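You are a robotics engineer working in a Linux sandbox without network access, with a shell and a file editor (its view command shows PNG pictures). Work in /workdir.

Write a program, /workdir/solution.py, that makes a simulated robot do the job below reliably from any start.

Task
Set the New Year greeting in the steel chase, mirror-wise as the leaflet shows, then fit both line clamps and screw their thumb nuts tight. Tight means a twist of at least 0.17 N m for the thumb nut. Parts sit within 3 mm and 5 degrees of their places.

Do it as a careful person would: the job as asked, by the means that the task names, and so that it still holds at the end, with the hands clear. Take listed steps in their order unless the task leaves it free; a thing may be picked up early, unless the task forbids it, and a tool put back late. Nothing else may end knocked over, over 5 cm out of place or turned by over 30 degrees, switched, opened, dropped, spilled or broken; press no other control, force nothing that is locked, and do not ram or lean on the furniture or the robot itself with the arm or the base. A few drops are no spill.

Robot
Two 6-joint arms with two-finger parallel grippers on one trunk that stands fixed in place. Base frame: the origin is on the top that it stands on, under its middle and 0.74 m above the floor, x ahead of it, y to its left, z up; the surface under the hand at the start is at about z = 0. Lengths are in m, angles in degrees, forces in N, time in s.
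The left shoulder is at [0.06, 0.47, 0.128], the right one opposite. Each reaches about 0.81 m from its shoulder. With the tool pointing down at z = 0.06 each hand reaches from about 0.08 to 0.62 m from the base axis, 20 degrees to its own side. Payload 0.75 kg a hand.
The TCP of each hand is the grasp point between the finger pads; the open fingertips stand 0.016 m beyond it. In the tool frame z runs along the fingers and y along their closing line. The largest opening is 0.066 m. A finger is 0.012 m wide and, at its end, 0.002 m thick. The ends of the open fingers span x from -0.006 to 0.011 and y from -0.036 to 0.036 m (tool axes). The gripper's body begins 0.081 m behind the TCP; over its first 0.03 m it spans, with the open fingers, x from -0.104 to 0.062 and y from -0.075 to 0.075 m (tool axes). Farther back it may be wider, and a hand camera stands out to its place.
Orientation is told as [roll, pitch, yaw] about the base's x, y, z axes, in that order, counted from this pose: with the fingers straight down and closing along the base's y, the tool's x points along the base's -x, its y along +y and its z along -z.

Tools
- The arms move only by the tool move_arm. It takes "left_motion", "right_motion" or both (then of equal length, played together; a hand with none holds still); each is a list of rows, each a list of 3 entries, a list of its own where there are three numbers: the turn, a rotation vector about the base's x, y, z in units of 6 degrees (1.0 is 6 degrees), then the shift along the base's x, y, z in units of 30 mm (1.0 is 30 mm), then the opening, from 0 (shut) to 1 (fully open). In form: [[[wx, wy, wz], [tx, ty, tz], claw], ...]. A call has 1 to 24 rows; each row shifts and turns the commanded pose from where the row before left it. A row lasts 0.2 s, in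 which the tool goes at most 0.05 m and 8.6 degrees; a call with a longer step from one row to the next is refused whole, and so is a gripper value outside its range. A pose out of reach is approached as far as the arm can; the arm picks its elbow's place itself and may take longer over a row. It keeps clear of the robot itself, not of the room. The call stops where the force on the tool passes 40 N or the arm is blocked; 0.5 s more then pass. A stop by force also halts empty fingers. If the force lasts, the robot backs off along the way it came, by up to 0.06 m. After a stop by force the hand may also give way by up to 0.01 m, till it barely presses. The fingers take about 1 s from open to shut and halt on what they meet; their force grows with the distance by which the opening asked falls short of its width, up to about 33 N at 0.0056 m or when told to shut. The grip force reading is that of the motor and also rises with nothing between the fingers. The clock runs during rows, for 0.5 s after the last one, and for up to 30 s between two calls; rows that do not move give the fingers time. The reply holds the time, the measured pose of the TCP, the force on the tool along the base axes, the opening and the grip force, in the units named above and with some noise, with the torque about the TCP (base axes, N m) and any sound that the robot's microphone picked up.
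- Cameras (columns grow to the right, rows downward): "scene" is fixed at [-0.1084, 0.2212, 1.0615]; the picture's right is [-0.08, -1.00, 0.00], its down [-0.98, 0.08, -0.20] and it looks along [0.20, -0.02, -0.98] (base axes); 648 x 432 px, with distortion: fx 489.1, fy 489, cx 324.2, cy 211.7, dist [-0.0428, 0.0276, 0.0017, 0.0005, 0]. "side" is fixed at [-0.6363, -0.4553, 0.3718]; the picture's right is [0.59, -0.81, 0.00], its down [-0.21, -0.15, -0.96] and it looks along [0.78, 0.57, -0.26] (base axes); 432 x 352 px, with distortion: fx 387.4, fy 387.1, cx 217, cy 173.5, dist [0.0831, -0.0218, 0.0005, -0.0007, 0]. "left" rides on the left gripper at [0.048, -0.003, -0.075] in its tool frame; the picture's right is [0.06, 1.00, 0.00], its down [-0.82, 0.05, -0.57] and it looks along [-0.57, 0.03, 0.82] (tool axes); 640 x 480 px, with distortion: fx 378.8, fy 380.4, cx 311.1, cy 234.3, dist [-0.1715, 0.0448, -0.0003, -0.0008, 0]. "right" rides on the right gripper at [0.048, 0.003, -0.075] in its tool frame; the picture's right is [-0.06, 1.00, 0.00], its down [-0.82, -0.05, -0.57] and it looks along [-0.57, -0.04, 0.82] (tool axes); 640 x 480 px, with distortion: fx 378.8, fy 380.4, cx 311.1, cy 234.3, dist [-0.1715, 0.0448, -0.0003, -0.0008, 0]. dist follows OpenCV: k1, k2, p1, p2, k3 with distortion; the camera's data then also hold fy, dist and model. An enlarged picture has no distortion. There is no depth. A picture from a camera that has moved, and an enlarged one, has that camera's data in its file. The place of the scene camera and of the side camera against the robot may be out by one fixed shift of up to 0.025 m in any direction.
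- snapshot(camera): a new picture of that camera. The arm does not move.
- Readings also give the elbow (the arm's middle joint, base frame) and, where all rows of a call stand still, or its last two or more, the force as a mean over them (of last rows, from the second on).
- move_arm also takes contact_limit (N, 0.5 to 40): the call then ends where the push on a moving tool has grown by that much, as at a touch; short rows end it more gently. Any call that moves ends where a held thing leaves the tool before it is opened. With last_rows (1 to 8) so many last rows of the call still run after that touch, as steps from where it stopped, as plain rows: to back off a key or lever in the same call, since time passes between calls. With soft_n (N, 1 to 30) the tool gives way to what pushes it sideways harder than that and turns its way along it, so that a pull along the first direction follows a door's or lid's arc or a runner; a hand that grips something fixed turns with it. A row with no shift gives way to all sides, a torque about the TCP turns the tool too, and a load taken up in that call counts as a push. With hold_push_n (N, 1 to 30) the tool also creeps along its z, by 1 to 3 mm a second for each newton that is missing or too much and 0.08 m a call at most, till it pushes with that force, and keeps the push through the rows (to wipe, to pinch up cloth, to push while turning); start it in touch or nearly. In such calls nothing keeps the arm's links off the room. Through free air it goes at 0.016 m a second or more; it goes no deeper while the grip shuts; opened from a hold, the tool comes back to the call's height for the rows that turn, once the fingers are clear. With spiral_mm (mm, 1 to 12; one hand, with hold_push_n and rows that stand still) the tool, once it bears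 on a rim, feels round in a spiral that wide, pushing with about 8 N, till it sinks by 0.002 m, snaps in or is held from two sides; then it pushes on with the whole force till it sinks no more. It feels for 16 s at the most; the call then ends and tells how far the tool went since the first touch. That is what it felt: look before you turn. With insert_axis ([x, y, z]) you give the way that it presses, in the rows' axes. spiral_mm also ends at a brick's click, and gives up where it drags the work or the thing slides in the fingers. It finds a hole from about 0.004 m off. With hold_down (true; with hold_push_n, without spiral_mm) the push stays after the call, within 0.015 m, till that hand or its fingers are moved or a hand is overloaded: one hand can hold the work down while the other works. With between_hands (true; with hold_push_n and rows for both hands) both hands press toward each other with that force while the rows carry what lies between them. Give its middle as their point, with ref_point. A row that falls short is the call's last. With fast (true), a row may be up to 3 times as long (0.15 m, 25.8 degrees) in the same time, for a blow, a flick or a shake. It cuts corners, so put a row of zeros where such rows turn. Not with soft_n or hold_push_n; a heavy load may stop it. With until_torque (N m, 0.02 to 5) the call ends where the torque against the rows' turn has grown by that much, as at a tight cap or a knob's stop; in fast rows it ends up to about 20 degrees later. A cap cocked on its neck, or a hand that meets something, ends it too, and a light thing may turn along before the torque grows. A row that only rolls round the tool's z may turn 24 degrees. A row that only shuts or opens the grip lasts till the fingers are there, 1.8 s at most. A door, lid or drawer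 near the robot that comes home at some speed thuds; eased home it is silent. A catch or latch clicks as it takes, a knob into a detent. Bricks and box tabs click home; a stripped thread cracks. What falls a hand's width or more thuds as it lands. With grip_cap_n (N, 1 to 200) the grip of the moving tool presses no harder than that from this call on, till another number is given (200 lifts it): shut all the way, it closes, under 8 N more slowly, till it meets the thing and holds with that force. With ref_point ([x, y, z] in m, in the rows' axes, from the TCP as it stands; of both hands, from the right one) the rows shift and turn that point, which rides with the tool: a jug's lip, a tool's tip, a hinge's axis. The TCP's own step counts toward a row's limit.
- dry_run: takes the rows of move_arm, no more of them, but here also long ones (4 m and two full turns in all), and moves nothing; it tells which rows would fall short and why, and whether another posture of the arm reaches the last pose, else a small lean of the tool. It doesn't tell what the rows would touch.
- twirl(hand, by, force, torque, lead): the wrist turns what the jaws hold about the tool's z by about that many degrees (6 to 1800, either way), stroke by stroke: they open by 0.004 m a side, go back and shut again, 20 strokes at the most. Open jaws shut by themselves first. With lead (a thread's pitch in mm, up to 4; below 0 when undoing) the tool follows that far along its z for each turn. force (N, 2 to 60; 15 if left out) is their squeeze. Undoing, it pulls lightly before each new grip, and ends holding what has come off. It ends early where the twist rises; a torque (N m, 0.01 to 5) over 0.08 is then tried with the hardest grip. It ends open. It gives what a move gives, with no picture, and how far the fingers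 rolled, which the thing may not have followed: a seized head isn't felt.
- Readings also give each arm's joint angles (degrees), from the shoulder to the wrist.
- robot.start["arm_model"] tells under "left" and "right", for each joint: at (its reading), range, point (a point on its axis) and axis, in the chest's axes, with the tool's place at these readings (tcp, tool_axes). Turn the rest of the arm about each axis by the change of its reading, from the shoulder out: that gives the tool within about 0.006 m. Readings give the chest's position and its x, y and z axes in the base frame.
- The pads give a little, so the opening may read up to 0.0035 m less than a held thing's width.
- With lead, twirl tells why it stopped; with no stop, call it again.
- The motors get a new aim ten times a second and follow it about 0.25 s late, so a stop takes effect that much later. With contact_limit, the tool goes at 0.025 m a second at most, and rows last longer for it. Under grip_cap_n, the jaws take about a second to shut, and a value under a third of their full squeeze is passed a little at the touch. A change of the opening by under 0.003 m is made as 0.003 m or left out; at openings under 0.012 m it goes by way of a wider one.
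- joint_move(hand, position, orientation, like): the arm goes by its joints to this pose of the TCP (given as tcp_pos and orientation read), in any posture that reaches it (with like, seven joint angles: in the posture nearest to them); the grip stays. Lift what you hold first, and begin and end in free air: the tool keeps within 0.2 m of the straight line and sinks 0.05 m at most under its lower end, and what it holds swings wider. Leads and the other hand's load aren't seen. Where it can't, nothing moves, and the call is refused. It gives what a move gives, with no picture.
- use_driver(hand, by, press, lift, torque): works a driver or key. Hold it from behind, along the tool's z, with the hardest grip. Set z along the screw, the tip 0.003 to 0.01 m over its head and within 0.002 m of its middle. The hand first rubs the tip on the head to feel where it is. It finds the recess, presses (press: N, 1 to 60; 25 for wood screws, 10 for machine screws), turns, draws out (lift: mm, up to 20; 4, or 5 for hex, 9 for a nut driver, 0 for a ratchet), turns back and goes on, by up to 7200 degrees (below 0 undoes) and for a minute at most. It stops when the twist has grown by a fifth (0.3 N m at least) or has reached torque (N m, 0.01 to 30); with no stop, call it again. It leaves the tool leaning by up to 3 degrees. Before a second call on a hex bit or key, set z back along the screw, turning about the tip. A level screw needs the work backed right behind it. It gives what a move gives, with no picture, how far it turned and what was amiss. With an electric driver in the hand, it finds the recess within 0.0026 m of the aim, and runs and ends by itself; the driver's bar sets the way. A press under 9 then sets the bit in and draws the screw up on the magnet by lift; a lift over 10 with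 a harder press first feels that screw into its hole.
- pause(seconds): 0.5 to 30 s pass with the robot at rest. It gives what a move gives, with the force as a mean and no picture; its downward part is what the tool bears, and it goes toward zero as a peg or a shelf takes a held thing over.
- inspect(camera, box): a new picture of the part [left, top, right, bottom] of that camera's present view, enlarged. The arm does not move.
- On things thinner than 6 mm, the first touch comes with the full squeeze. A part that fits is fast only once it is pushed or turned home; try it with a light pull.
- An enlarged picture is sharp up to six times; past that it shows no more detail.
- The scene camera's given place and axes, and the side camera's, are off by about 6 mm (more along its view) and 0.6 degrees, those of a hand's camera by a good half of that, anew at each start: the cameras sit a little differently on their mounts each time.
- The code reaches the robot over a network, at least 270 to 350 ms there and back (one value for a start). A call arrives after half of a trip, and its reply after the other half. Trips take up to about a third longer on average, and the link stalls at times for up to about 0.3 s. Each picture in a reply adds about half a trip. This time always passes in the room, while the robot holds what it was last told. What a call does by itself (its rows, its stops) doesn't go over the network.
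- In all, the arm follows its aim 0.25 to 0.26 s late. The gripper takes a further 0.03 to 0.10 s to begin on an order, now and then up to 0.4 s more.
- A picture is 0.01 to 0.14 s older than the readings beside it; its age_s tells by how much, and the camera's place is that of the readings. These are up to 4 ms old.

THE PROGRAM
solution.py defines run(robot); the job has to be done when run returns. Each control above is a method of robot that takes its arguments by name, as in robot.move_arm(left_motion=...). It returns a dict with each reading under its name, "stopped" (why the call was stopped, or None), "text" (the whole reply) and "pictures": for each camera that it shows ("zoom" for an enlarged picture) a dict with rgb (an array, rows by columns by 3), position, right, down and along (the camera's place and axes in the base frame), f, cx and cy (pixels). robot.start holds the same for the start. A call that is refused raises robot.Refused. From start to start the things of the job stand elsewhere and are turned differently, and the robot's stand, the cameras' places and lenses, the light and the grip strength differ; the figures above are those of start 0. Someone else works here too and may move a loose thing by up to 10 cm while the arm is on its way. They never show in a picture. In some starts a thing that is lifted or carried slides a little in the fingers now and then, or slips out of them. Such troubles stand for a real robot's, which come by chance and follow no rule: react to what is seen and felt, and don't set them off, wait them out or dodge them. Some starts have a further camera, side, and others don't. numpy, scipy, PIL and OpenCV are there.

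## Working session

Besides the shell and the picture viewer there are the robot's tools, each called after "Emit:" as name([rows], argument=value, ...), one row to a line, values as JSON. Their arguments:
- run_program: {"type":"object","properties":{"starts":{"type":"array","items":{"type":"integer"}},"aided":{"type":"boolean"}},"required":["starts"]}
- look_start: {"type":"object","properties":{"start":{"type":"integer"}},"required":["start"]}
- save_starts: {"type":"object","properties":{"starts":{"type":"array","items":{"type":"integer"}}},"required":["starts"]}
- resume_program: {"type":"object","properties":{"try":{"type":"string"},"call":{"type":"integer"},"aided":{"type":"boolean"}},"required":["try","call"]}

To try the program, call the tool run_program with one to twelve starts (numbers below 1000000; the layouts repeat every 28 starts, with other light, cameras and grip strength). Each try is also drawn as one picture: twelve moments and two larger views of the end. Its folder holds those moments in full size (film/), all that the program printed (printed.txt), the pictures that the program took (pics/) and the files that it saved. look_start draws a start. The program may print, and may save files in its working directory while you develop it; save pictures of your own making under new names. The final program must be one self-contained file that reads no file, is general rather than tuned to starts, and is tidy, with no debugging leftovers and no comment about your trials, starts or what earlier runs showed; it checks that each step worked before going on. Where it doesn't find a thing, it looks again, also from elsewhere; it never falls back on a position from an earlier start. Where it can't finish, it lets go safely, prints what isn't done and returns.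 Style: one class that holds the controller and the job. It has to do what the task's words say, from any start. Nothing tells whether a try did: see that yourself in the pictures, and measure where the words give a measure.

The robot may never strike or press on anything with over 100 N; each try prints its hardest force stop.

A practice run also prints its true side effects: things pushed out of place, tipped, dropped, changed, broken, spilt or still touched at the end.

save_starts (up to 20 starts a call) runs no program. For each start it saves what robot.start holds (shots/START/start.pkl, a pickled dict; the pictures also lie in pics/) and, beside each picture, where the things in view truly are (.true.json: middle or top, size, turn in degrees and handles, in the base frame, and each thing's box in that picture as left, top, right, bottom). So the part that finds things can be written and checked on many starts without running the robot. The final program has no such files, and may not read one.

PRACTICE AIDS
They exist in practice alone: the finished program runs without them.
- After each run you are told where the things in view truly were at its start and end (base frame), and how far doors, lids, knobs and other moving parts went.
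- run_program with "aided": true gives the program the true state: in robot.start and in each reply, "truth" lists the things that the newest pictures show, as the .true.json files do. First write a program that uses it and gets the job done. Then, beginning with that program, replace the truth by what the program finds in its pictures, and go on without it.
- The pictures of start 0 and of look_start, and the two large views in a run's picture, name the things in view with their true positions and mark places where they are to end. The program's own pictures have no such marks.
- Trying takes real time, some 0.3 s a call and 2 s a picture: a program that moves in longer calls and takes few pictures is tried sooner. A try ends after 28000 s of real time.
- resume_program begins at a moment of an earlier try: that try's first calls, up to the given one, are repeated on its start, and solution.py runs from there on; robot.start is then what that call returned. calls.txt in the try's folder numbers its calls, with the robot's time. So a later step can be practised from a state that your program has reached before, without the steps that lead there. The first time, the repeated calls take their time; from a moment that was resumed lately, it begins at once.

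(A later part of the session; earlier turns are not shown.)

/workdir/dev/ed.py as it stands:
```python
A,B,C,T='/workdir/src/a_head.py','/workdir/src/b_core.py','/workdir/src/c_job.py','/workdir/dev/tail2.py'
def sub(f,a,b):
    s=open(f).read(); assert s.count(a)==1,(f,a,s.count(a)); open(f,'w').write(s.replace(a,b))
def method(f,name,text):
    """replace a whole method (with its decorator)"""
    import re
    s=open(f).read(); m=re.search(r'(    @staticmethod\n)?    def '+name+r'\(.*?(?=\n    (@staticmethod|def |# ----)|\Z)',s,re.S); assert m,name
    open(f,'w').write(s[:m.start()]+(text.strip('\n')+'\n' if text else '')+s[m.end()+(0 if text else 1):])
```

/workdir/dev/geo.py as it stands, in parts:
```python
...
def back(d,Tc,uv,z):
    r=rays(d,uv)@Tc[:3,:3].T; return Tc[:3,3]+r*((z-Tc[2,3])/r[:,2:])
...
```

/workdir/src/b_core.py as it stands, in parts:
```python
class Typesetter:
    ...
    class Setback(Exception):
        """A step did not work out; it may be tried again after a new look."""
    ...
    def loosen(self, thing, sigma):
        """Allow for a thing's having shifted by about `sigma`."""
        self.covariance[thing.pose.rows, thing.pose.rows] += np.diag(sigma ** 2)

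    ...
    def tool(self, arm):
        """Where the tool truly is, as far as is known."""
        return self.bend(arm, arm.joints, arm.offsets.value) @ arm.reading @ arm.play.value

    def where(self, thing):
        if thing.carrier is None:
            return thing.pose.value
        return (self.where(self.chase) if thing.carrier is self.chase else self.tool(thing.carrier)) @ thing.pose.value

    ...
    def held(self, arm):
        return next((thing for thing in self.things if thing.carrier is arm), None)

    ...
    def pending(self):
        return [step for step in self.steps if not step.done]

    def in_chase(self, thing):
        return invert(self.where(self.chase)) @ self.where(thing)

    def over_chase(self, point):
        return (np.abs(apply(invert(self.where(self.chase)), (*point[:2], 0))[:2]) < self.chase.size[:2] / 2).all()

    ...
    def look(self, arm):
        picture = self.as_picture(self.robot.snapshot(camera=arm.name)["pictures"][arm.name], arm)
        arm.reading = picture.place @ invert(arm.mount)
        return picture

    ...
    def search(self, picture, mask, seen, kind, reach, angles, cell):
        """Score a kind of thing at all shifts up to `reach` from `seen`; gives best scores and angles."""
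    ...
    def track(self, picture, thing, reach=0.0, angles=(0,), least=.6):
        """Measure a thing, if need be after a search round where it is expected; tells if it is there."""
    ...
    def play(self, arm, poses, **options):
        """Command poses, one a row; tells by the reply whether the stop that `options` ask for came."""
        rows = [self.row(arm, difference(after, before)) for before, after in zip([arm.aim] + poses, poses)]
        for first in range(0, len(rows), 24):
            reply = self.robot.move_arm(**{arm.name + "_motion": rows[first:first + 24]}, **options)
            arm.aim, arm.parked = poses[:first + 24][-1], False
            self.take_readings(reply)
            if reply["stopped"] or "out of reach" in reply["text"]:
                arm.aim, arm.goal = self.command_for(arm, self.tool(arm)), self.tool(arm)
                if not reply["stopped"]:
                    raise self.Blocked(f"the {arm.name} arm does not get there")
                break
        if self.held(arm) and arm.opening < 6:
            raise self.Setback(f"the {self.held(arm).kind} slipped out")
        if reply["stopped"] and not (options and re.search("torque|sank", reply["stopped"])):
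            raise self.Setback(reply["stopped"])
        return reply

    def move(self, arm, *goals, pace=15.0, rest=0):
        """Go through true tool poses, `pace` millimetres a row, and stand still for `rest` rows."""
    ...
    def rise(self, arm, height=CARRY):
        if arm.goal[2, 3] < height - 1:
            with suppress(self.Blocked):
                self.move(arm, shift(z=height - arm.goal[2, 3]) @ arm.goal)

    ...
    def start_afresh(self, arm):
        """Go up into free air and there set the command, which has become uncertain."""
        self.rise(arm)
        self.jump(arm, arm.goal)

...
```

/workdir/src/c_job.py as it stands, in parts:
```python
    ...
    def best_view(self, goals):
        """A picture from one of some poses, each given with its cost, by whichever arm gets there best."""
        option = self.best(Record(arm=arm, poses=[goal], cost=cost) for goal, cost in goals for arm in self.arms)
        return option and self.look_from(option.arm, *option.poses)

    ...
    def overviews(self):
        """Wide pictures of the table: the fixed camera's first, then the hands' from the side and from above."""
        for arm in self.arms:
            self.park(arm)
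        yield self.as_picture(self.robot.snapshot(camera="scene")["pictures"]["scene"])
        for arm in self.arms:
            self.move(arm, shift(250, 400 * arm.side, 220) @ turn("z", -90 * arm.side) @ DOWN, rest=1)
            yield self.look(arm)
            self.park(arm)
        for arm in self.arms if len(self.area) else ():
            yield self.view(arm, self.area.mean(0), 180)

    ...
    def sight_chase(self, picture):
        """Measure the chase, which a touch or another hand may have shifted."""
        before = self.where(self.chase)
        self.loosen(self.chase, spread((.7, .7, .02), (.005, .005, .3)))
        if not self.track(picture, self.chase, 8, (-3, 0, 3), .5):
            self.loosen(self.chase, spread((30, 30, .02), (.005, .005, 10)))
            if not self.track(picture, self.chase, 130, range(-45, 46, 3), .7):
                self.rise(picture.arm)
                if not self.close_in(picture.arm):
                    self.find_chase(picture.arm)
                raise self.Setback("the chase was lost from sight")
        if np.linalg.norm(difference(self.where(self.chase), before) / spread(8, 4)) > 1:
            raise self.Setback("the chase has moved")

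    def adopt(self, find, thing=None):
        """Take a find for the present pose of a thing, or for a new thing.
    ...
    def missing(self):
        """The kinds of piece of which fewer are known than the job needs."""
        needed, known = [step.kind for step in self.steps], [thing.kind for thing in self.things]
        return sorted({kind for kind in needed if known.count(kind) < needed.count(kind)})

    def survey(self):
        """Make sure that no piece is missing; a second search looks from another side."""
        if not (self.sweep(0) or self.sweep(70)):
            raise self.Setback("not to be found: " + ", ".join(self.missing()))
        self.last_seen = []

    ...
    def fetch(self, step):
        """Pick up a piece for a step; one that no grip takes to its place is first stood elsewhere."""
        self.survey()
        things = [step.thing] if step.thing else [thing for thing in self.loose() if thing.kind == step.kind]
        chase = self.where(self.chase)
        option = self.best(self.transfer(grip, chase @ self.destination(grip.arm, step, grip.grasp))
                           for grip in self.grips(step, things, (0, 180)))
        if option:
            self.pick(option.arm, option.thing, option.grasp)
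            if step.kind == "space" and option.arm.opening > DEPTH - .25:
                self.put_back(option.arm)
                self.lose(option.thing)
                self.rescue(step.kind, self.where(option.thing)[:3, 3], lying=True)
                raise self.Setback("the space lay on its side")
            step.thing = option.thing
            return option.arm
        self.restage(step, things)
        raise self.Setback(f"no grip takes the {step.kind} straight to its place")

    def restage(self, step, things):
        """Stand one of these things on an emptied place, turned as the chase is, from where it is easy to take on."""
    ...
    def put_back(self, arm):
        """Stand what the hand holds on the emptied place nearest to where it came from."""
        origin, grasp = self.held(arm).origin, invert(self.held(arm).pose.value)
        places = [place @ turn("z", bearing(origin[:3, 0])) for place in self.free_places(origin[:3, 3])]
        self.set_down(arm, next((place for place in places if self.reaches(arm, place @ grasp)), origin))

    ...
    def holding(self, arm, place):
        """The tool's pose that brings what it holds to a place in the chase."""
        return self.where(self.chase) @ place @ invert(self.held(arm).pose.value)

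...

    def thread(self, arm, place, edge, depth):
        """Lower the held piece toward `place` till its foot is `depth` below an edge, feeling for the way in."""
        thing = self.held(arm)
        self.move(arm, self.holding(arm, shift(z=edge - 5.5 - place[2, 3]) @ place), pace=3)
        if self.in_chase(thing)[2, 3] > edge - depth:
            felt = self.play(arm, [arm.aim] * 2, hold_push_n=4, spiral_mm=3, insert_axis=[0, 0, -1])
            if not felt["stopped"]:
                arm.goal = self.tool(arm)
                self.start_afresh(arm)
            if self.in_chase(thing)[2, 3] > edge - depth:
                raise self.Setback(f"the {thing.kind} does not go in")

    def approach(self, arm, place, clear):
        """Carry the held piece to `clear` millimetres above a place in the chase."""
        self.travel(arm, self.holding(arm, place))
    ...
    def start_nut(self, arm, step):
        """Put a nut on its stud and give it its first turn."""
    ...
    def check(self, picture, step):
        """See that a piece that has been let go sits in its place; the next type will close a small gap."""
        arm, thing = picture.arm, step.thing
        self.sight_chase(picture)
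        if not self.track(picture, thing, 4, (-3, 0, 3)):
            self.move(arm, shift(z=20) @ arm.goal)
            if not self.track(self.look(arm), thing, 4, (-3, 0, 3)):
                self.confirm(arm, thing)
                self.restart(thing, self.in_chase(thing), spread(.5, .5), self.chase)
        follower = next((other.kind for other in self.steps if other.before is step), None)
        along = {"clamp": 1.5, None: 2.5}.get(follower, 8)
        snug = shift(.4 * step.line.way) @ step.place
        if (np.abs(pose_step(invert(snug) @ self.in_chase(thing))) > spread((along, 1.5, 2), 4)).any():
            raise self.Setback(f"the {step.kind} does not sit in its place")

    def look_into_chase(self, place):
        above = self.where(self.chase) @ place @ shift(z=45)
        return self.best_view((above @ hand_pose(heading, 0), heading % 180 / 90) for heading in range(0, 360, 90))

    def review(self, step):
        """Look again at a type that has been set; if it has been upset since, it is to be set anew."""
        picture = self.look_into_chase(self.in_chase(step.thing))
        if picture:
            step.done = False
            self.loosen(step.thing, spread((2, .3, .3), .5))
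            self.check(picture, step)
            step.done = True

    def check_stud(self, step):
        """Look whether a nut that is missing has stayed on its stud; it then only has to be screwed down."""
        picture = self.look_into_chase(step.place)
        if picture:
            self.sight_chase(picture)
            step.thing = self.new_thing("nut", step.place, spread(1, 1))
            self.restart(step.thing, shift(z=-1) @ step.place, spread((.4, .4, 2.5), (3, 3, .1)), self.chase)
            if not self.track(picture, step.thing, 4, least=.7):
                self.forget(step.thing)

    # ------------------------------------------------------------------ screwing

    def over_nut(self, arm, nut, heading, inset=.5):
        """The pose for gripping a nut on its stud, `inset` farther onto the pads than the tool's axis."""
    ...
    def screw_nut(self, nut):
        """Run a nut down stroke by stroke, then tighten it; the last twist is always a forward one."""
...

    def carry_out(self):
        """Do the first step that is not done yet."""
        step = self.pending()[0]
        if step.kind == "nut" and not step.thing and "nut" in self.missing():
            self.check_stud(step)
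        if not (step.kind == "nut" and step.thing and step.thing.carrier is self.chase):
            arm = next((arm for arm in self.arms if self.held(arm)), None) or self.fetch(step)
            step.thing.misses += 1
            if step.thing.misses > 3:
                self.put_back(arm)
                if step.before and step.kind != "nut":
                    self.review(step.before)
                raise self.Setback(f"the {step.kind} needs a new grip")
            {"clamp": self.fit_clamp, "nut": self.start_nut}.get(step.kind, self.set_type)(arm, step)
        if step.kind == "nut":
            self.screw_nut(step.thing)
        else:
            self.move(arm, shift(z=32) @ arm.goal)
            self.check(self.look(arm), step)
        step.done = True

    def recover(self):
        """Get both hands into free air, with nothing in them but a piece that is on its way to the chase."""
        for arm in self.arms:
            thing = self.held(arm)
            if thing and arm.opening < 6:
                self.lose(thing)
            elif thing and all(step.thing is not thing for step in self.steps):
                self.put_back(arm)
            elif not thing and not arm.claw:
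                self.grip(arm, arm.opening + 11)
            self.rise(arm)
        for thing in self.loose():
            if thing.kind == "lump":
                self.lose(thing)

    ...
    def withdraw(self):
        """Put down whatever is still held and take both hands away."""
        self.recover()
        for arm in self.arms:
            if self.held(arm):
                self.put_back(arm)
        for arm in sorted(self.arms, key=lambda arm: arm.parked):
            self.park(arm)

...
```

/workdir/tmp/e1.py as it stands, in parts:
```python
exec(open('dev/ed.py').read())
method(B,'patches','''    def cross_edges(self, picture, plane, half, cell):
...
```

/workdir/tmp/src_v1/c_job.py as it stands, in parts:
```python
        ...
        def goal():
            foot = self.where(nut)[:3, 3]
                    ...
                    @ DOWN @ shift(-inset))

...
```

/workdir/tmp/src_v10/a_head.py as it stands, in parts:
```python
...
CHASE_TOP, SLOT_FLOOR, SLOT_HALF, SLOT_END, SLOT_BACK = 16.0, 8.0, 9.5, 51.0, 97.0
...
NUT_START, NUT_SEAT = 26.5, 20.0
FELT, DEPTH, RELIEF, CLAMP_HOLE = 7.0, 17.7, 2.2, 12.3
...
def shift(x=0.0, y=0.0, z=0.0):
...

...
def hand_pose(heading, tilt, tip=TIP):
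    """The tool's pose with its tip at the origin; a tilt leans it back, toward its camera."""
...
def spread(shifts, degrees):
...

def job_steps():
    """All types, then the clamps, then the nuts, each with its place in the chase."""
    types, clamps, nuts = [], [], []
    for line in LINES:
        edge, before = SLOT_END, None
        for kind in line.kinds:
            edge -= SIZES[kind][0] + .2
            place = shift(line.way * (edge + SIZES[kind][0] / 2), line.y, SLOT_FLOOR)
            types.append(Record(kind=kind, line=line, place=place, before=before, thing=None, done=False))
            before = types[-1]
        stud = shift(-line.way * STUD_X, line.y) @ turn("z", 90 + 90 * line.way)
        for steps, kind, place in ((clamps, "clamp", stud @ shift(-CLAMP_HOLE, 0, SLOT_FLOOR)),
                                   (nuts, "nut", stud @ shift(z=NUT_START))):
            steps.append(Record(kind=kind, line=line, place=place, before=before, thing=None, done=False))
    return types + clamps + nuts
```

View /workdir/tmp/m.png

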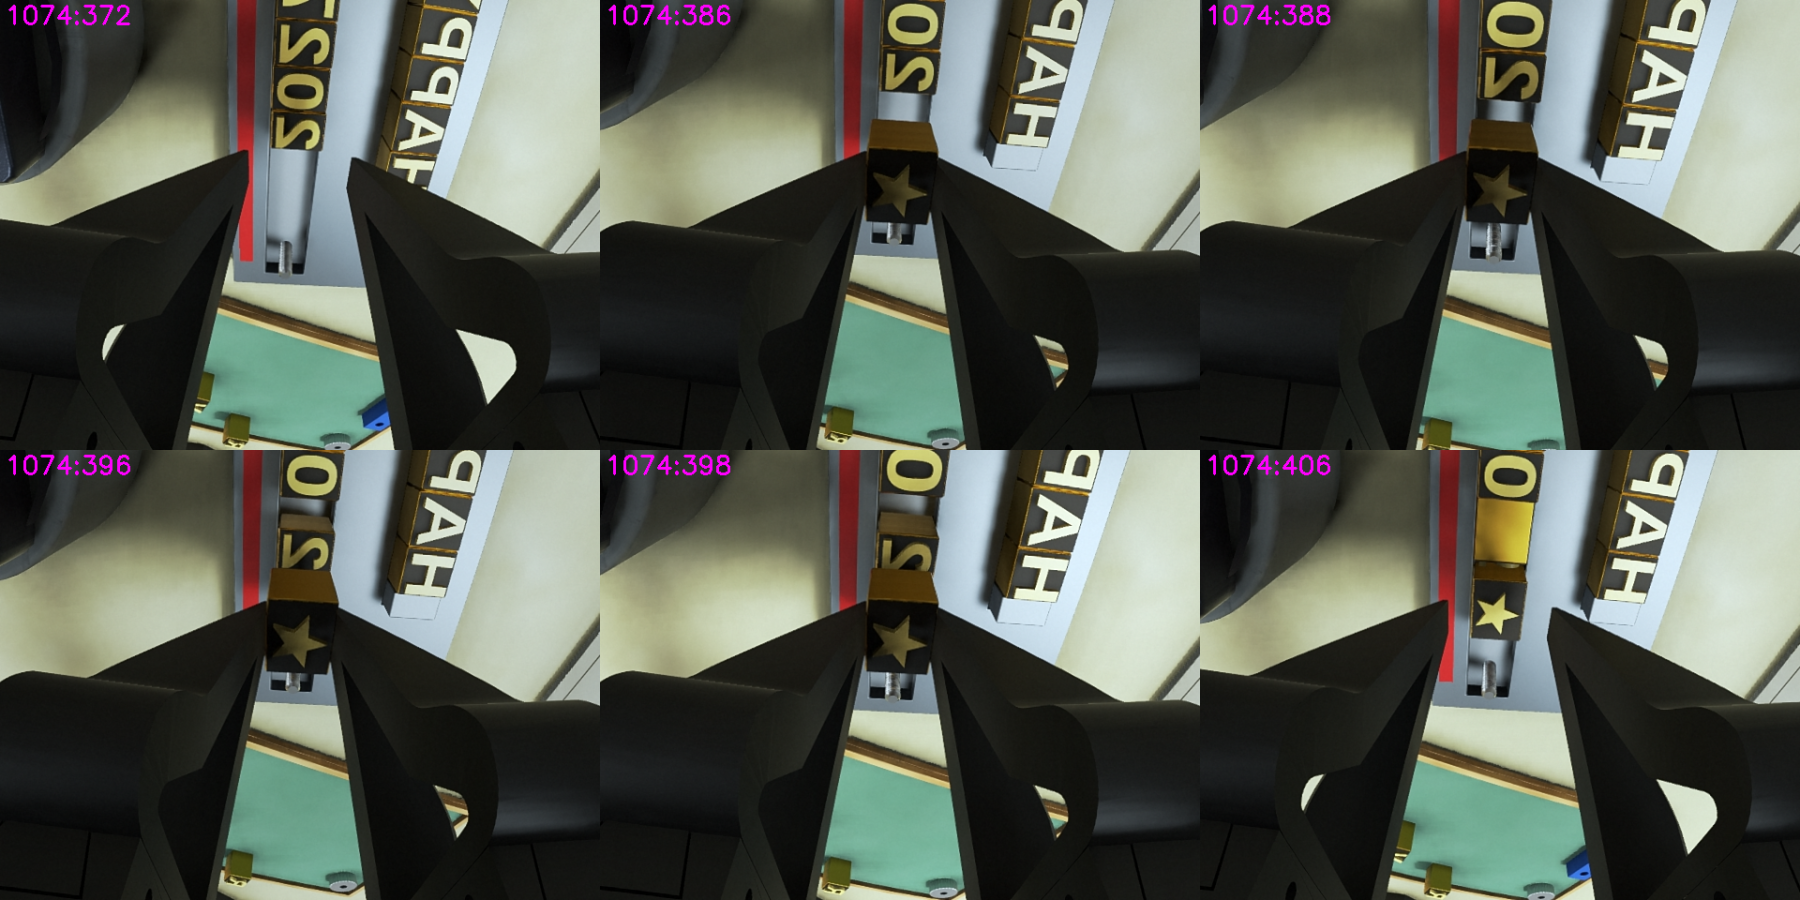

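```bash
cd /workdir; cat > tmp/sp.py <<'E'
import pickle,numpy as np,glob,re,sys
np.set_printoptions(precision=1,suppress=True,linewidth=200)
for d in sorted(sum((glob.glob(f'runs/{r}_*') for r in sys.argv[1:]),[])):
    L=pickle.load(open(d+'/log.pkl','rb'))['log'];N=open(d+'/notes.txt').read()
    steps=[(int(m[1]),m[2]) for m in re.finditer(r'\[(\d+) \d+s\] STEP \d+ (\w+)',N)]
    ab={int(m[1]):(np.array(m[2].replace('-',' -').split(),float),np.array(m[3].replace('-',' -').split(),float)) for m in re.finditer(r'\[(\d+) \d+s\]   above \[(.*?)\] err \[(.*?)\]',N)}
    for c,(n,kw,r) in L.items():
        if 'spiral_mm' in kw:
            a='left' if 'left_motion' in kw else 'right';k=[s for i,s in steps if i<c][-1];c0=max(i for i in ab if i<c)
            z=lambda i:ab[c0][0][2]+1e3*(L[i][2][a+'_tcp_pos'][2]-L[c0][2][a+'_tcp_pos'][2])
            print(d[-4:],c,f'{k:5s}','err',ab[c0][1],f'z {z(c0):.1f} {z(c-1):.1f} {z(c):.1f} Fz {L[c-1][2][a+"_ft_force"][2]}',bool(r['stopped']))
E
python tmp/sp.py 041 044 046
```

```text
1034 356 2     err [ 5.1 -0.1 10.3] z 30.5 15.8 10.0 Fz 13.6 True
1034 385 2     err [-0.9 -0.6  2.4] z 22.4 21.5 7.7 Fz 17.6 True
1034 409 2     err [-0.2 -0.3  1.9] z 21.9 21.6 21.6 Fz 20.4 False
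1034 419 2     err [-0.9  1.1  1.6] z 21.6 21.7 21.9 Fz 21.1 False
1034 429 2     err [ 0.5 -0.8  1.6] z 21.6 21.5 21.5 Fz 20.9 False
1038 90 space err [-0.2  0.2 -0.6] z 19.4 14.7 7.4 Fz 12.7 True
1038 284 7     err [-0.1  0.4 -1.1] z 18.9 16.1 7.8 Fz 12.0 True
1039 338 0     err [ 0.8  1.  -0.1] z 19.9 16.4 8.3 Fz 15.5 True
1039 364 2     err [ 0.8 -0.8 -0.9] z 19.1 15.8 8.0 Fz 17.0 True
1040 185 P     err [-0.3 -0.2  0.5] z 20.5 15.8 7.9 Fz 6.8 True
1041 183 P     err [-1.5  1.1  0.6] z 20.6 16.4 8.1 Fz 10.1 True
1041 336 0     err [ 1.2  0.4 -0.7] z 19.3 16.1 8.1 Fz 16.5 True
1043 162 P     err [-0.5  0.1  1.1] z 21.1 15.7 8.0 Fz 6.9 False
1043 220 Y     err [-0.2  0.2 -0. ] z 20.0 16.0 8.0 Fz 10.8 True
1044 447 clamp err [ 1.5  0.1 -1.5] z 32.0 29.8 16.5 Fz 8.7 True
1062 115 H     err [-1.   0.3 -1.6] z 18.4 16.4 8.4 Fz 10.2 True
1090 357 2     err [-0.5 -0.6 -0.4] z 19.6 16.0 9.2 Fz 7.4 True
1090 368 2     err [-0.4  0.  -0.4] z 19.6 16.5 9.7 Fz 7.6 True
1057 144 A     err [ 0.4 -0.4 -1.7] z 18.3 15.9 7.6 Fz 11.4 True
1057 193 P     err [ 0.4  0.6 -0.8] z 19.2 16.0 7.7 Fz 14.5 True
1057 293 7     err [-1.3  0.7  0.6] z 20.6 15.6 7.4 Fz 14.0 True
1060 318 star  err [ 0.4 -0.   0.8] z 20.8 15.8 7.6 Fz 11.0 True
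1060 412 2     err [-2.1  0.7  0.2] z 20.2 15.8 7.3 Fz 5.8 True
1064 422 clamp err [ 1.4  0.  -2. ] z 31.5 28.8 16.2 Fz 12.4 True
1066 149 A     err [0.1 1.4 1.6] z 21.6 16.6 9.0 Fz 15.1 True
1067 117 H     err [-0.3 -0.6 -0.5] z 19.5 15.8 7.6 Fz 15.7 True
1067 373 2     err [ 0.3 -0.   0.1] z 20.1 16.0 7.9 Fz 15.0 True
1069 159 P     err [-0.9 -0.8 -1.3] z 18.8 15.4 7.6 Fz 15.8 True
1071 255 space err [-0.5  0.1  0.2] z 20.2 15.0 7.1 Fz 16.2 True
1074 117 H     err [-1.  -0.2 -0.6] z 19.4 16.7 8.8 Fz 10.8 True
1074 391 star  err [-1.4  0.3 -2.9] z 17.1 13.7 7.7 Fz 4.4 False
1074 401 star  err [ 5.5 -1.4 10.9] z 30.9 27.6 8.6 Fz 23.1 True
1074 426 star  err [0.2 0.1 0.9] z 20.9 19.8 8.0 Fz 15.8 True
1075 273 space err [ 0.8 -0.5 -0.2] z 19.8 16.0 8.2 Fz 17.0 True
1075 325 7     err [-0.5  0.   0.4] z 20.4 16.0 8.2 Fz 14.0 True
1076 318 0     err [-0.2  0.9  1.1] z 21.1 15.3 7.7 Fz 15.6 True
1077 297 7     err [ 0.9 -0.3 -0.9] z 19.0 15.7 7.7 Fz 14.5 True
1077 482 nut   err [ 0.2 -0.5  1. ] z 34.0 28.4 24.8 Fz 16.4 True
```

```bash
cd /workdir; cp -r src tmp/src_v11; grep -h "contact_limit" -r runs/00*/calls.txt | head -2 | cut -c1-300; grep -rhoE "stopped in row [0-9]+ \((left|right) hand\): [a-z' ]{20,60}" runs/*/notes.txt runs/*/printed.txt | sed 's/.*hand): //' | sort | uniq -c
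python - <<'E'
exec(open('dev/ed.py').read())
sub(A,'''            types.append(Record(kind=kind, line=line, place=place, before=before, thing=None, done=False))
''','''            types.append(new_step(kind, line, place, before))
''')
sub(A,'''        for steps, kind, place in ((clamps, "clamp", stud @ shift(-CLAMP_HOLE, 0, SLOT_FLOOR)),
                                   (nuts, "nut", stud @ shift(z=NUT_START))):
            steps.append(Record(kind=kind, line=line, place=place, before=before, thing=None, done=False))
''','''        clamps.append(new_step("clamp", line, stud @ shift(-CLAMP_HOLE, 0, SLOT_FLOOR), before))
        nuts.append(new_step("nut", line, stud @ shift(z=NUT_START), None))
''')
sub(A,'''def job_steps():''','''def new_step(kind, line, place, before):
    return Record(kind=kind, line=line, place=place, before=before, thing=None, tried=False, done=False, proved=False)


def job_steps():''')
method(C,'thread','''    def thread(self, arm, place, edge, depth):
        """Lower the held piece toward `place` till its foot is `depth` below an edge, feeling for the way in."""
        thing = self.held(arm)
        self.move(arm, self.holding(arm, shift(z=edge - 5.5 - place[2, 3]) @ place), pace=3)
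        if self.in_chase(thing)[2, 3] > edge - depth:
            # After the spiral, only a stop tells what the arm's command is.
            lower = [shift(z=-down) @ arm.aim for down in range(2, 12, 2)]
            if not (self.play(arm, [arm.aim] * 2, hold_push_n=4, spiral_mm=3, insert_axis=[0, 0, -1])["stopped"]
                    or self.play(arm, lower, contact_limit=2)["stopped"]):
                arm.goal = self.tool(arm)
                self.start_afresh(arm)
            if self.in_chase(thing)[2, 3] > edge - depth:
                raise self.Setback(f"the {thing.kind} does not go in")
''')
sub(B,'''        if reply["stopped"] and not (options and re.search("torque|sank", reply["stopped"])):''',
'''        if reply["stopped"] and (not options or re.search("passed its limit|blocked", reply["stopped"])):''')
sub(C,'''        arm, thing = picture.arm, step.thing
        self.sight_chase(picture)
        if not self.track(picture, thing, 4, (-3, 0, 3)):
            self.move(arm, shift(z=20) @ arm.goal)
''','''        arm, thing, step.done = picture.arm, step.thing, False
        if not self.track(picture, thing, 4, (-3, 0, 3)):
            self.rise(arm, arm.goal[2, 3] + 20)
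''')
sub(C,'''            raise self.Setback(f"the {step.kind} does not sit in its place")
''','''            raise self.Setback(f"the {step.kind} does not sit in its place")
        step.done = True
''')
method(C,'look_into_chase','''    def look_into_chase(self, place):
        above = self.where(self.chase) @ place @ shift(z=45)
        picture = self.best_view((above @ hand_pose(heading, 0), heading % 180 / 90) for heading in range(0, 360, 90))
        return picture and self.sight_chase(picture)
''')
sub(C,'''        """Measure the chase, which a touch or another hand may have shifted."""''','''        """Measure the chase, which a touch or another hand may have shifted; gives the picture back."""''')
sub(C,'''            raise self.Setback("the chase has moved")
''','''            raise self.Setback("the chase has moved")
        return picture
''')
method(C,'review','''    def review(self, step):
        """Look again at a type that has been set; if it has been upset since, it is to be set anew."""
        picture = self.look_into_chase(self.in_chase(step.thing))
        if picture:
            self.loosen(step.thing, spread((2, .3, .3), .5))
            self.check(picture, step)

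    def proofread(self):
        for step in self.steps:
            if step.kind not in ("clamp", "nut") and not step.proved:
                self.review(step)
                step.proved = True

    def clear_behind(self, step):
        """Take back to the trays whatever stands behind a step's place in its line."""
        for later in self.steps:
            if later.before is step:
                self.clear_behind(later)
                later.done = False
                if later.thing and self.over_chase(self.where(later.thing)[:3, 3]):
                    self.restage(later, [later.thing])
''')
sub(C,'''        if picture:
            self.sight_chase(picture)
            step.thing = self.new_thing''','''        if picture:
            step.thing = self.new_thing''')
method(C,'carry_out','''    def put_in(self, step):
        """Bring a type or a clamp to its place; a try that has failed may have upset its neighbour."""
        self.clear_behind(step)
        self.survey()
        if step.tried and step.before:
            self.review(step.before)
        arm, step.tried = self.fetch(step), True
        (self.fit_clamp if step.kind == "clamp" else self.set_type)(arm, step)
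        self.move(arm, shift(z=32) @ arm.goal)
        self.check(self.sight_chase(self.look(arm)), step)

    def lock(self, step):
        """Put a nut on its stud and screw it tight."""
        self.proofread()
        if not step.thing and "nut" in self.missing():
            self.check_stud(step)
        if not (step.thing and step.thing.carrier is self.chase):
            self.survey()
            self.start_nut(self.fetch(step), step)
        self.screw_nut(step.thing)
        step.done = True

    def carry_out(self):
        """Do the first step that is not done yet."""
        step = self.pending()[0]
        (self.lock if step.kind == "nut" else self.put_in)(step)
''')
sub(C,'''        self.survey()
        things = [step.thing]''','''        things = [step.thing]''')
sub(C,'''        """Get both hands into free air, with nothing in them but a piece that is on its way to the chase."""''','''        """Get both hands into free air, with nothing in them."""''')
sub(C,'''            elif thing and all(step.thing is not thing for step in self.steps):
                self.put_back(arm)
            elif not thing and not arm.claw:''','''            elif thing:
                self.put_back(arm)
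            elif not arm.claw:''')
sub(C,'''        for arm in self.arms:
            if self.held(arm):
                self.put_back(arm)
        for arm in sorted(self.arms, key=lambda arm: arm.parked):''','''        for arm in sorted(self.arms, key=lambda arm: arm.parked):''')
E
grep -n "misses" src/*.py; grep -n "follower" src/c_job.py
```

```text
    128 it sank and bears again
      5 the force on the to'
      2 the force on the too'
     20 the force on the tool passed its limit at 
      1 the held thing left '
     80 the held thing left the tool
    189 the torque grew by the amount asked
src/b_core.py:54:                       origin=pose, misses=0, merit=1.0, on_felt=False)
src/c_job.py:238:            cost = abs(tilt) / 8 + (tilt < 0) * .3 + self.crowding(thing, grasp, self.where(thing)) + thing.misses
src/c_job.py:337:            slack = 2, 2.5, 3 if thing.misses > 1 else 2 if thing.kind in GLYPHS else 1.3
src/c_job.py:338:            thing.misses += 1
src/c_job.py:348:        thing.misses, thing.origin, self.fumbled = 0, self.where(thing), []
591:        follower = next((other.kind for other in self.steps if other.before is step), None)
592:        along = {"clamp": 1.5, None: 2.5}.get(follower, 8)
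```

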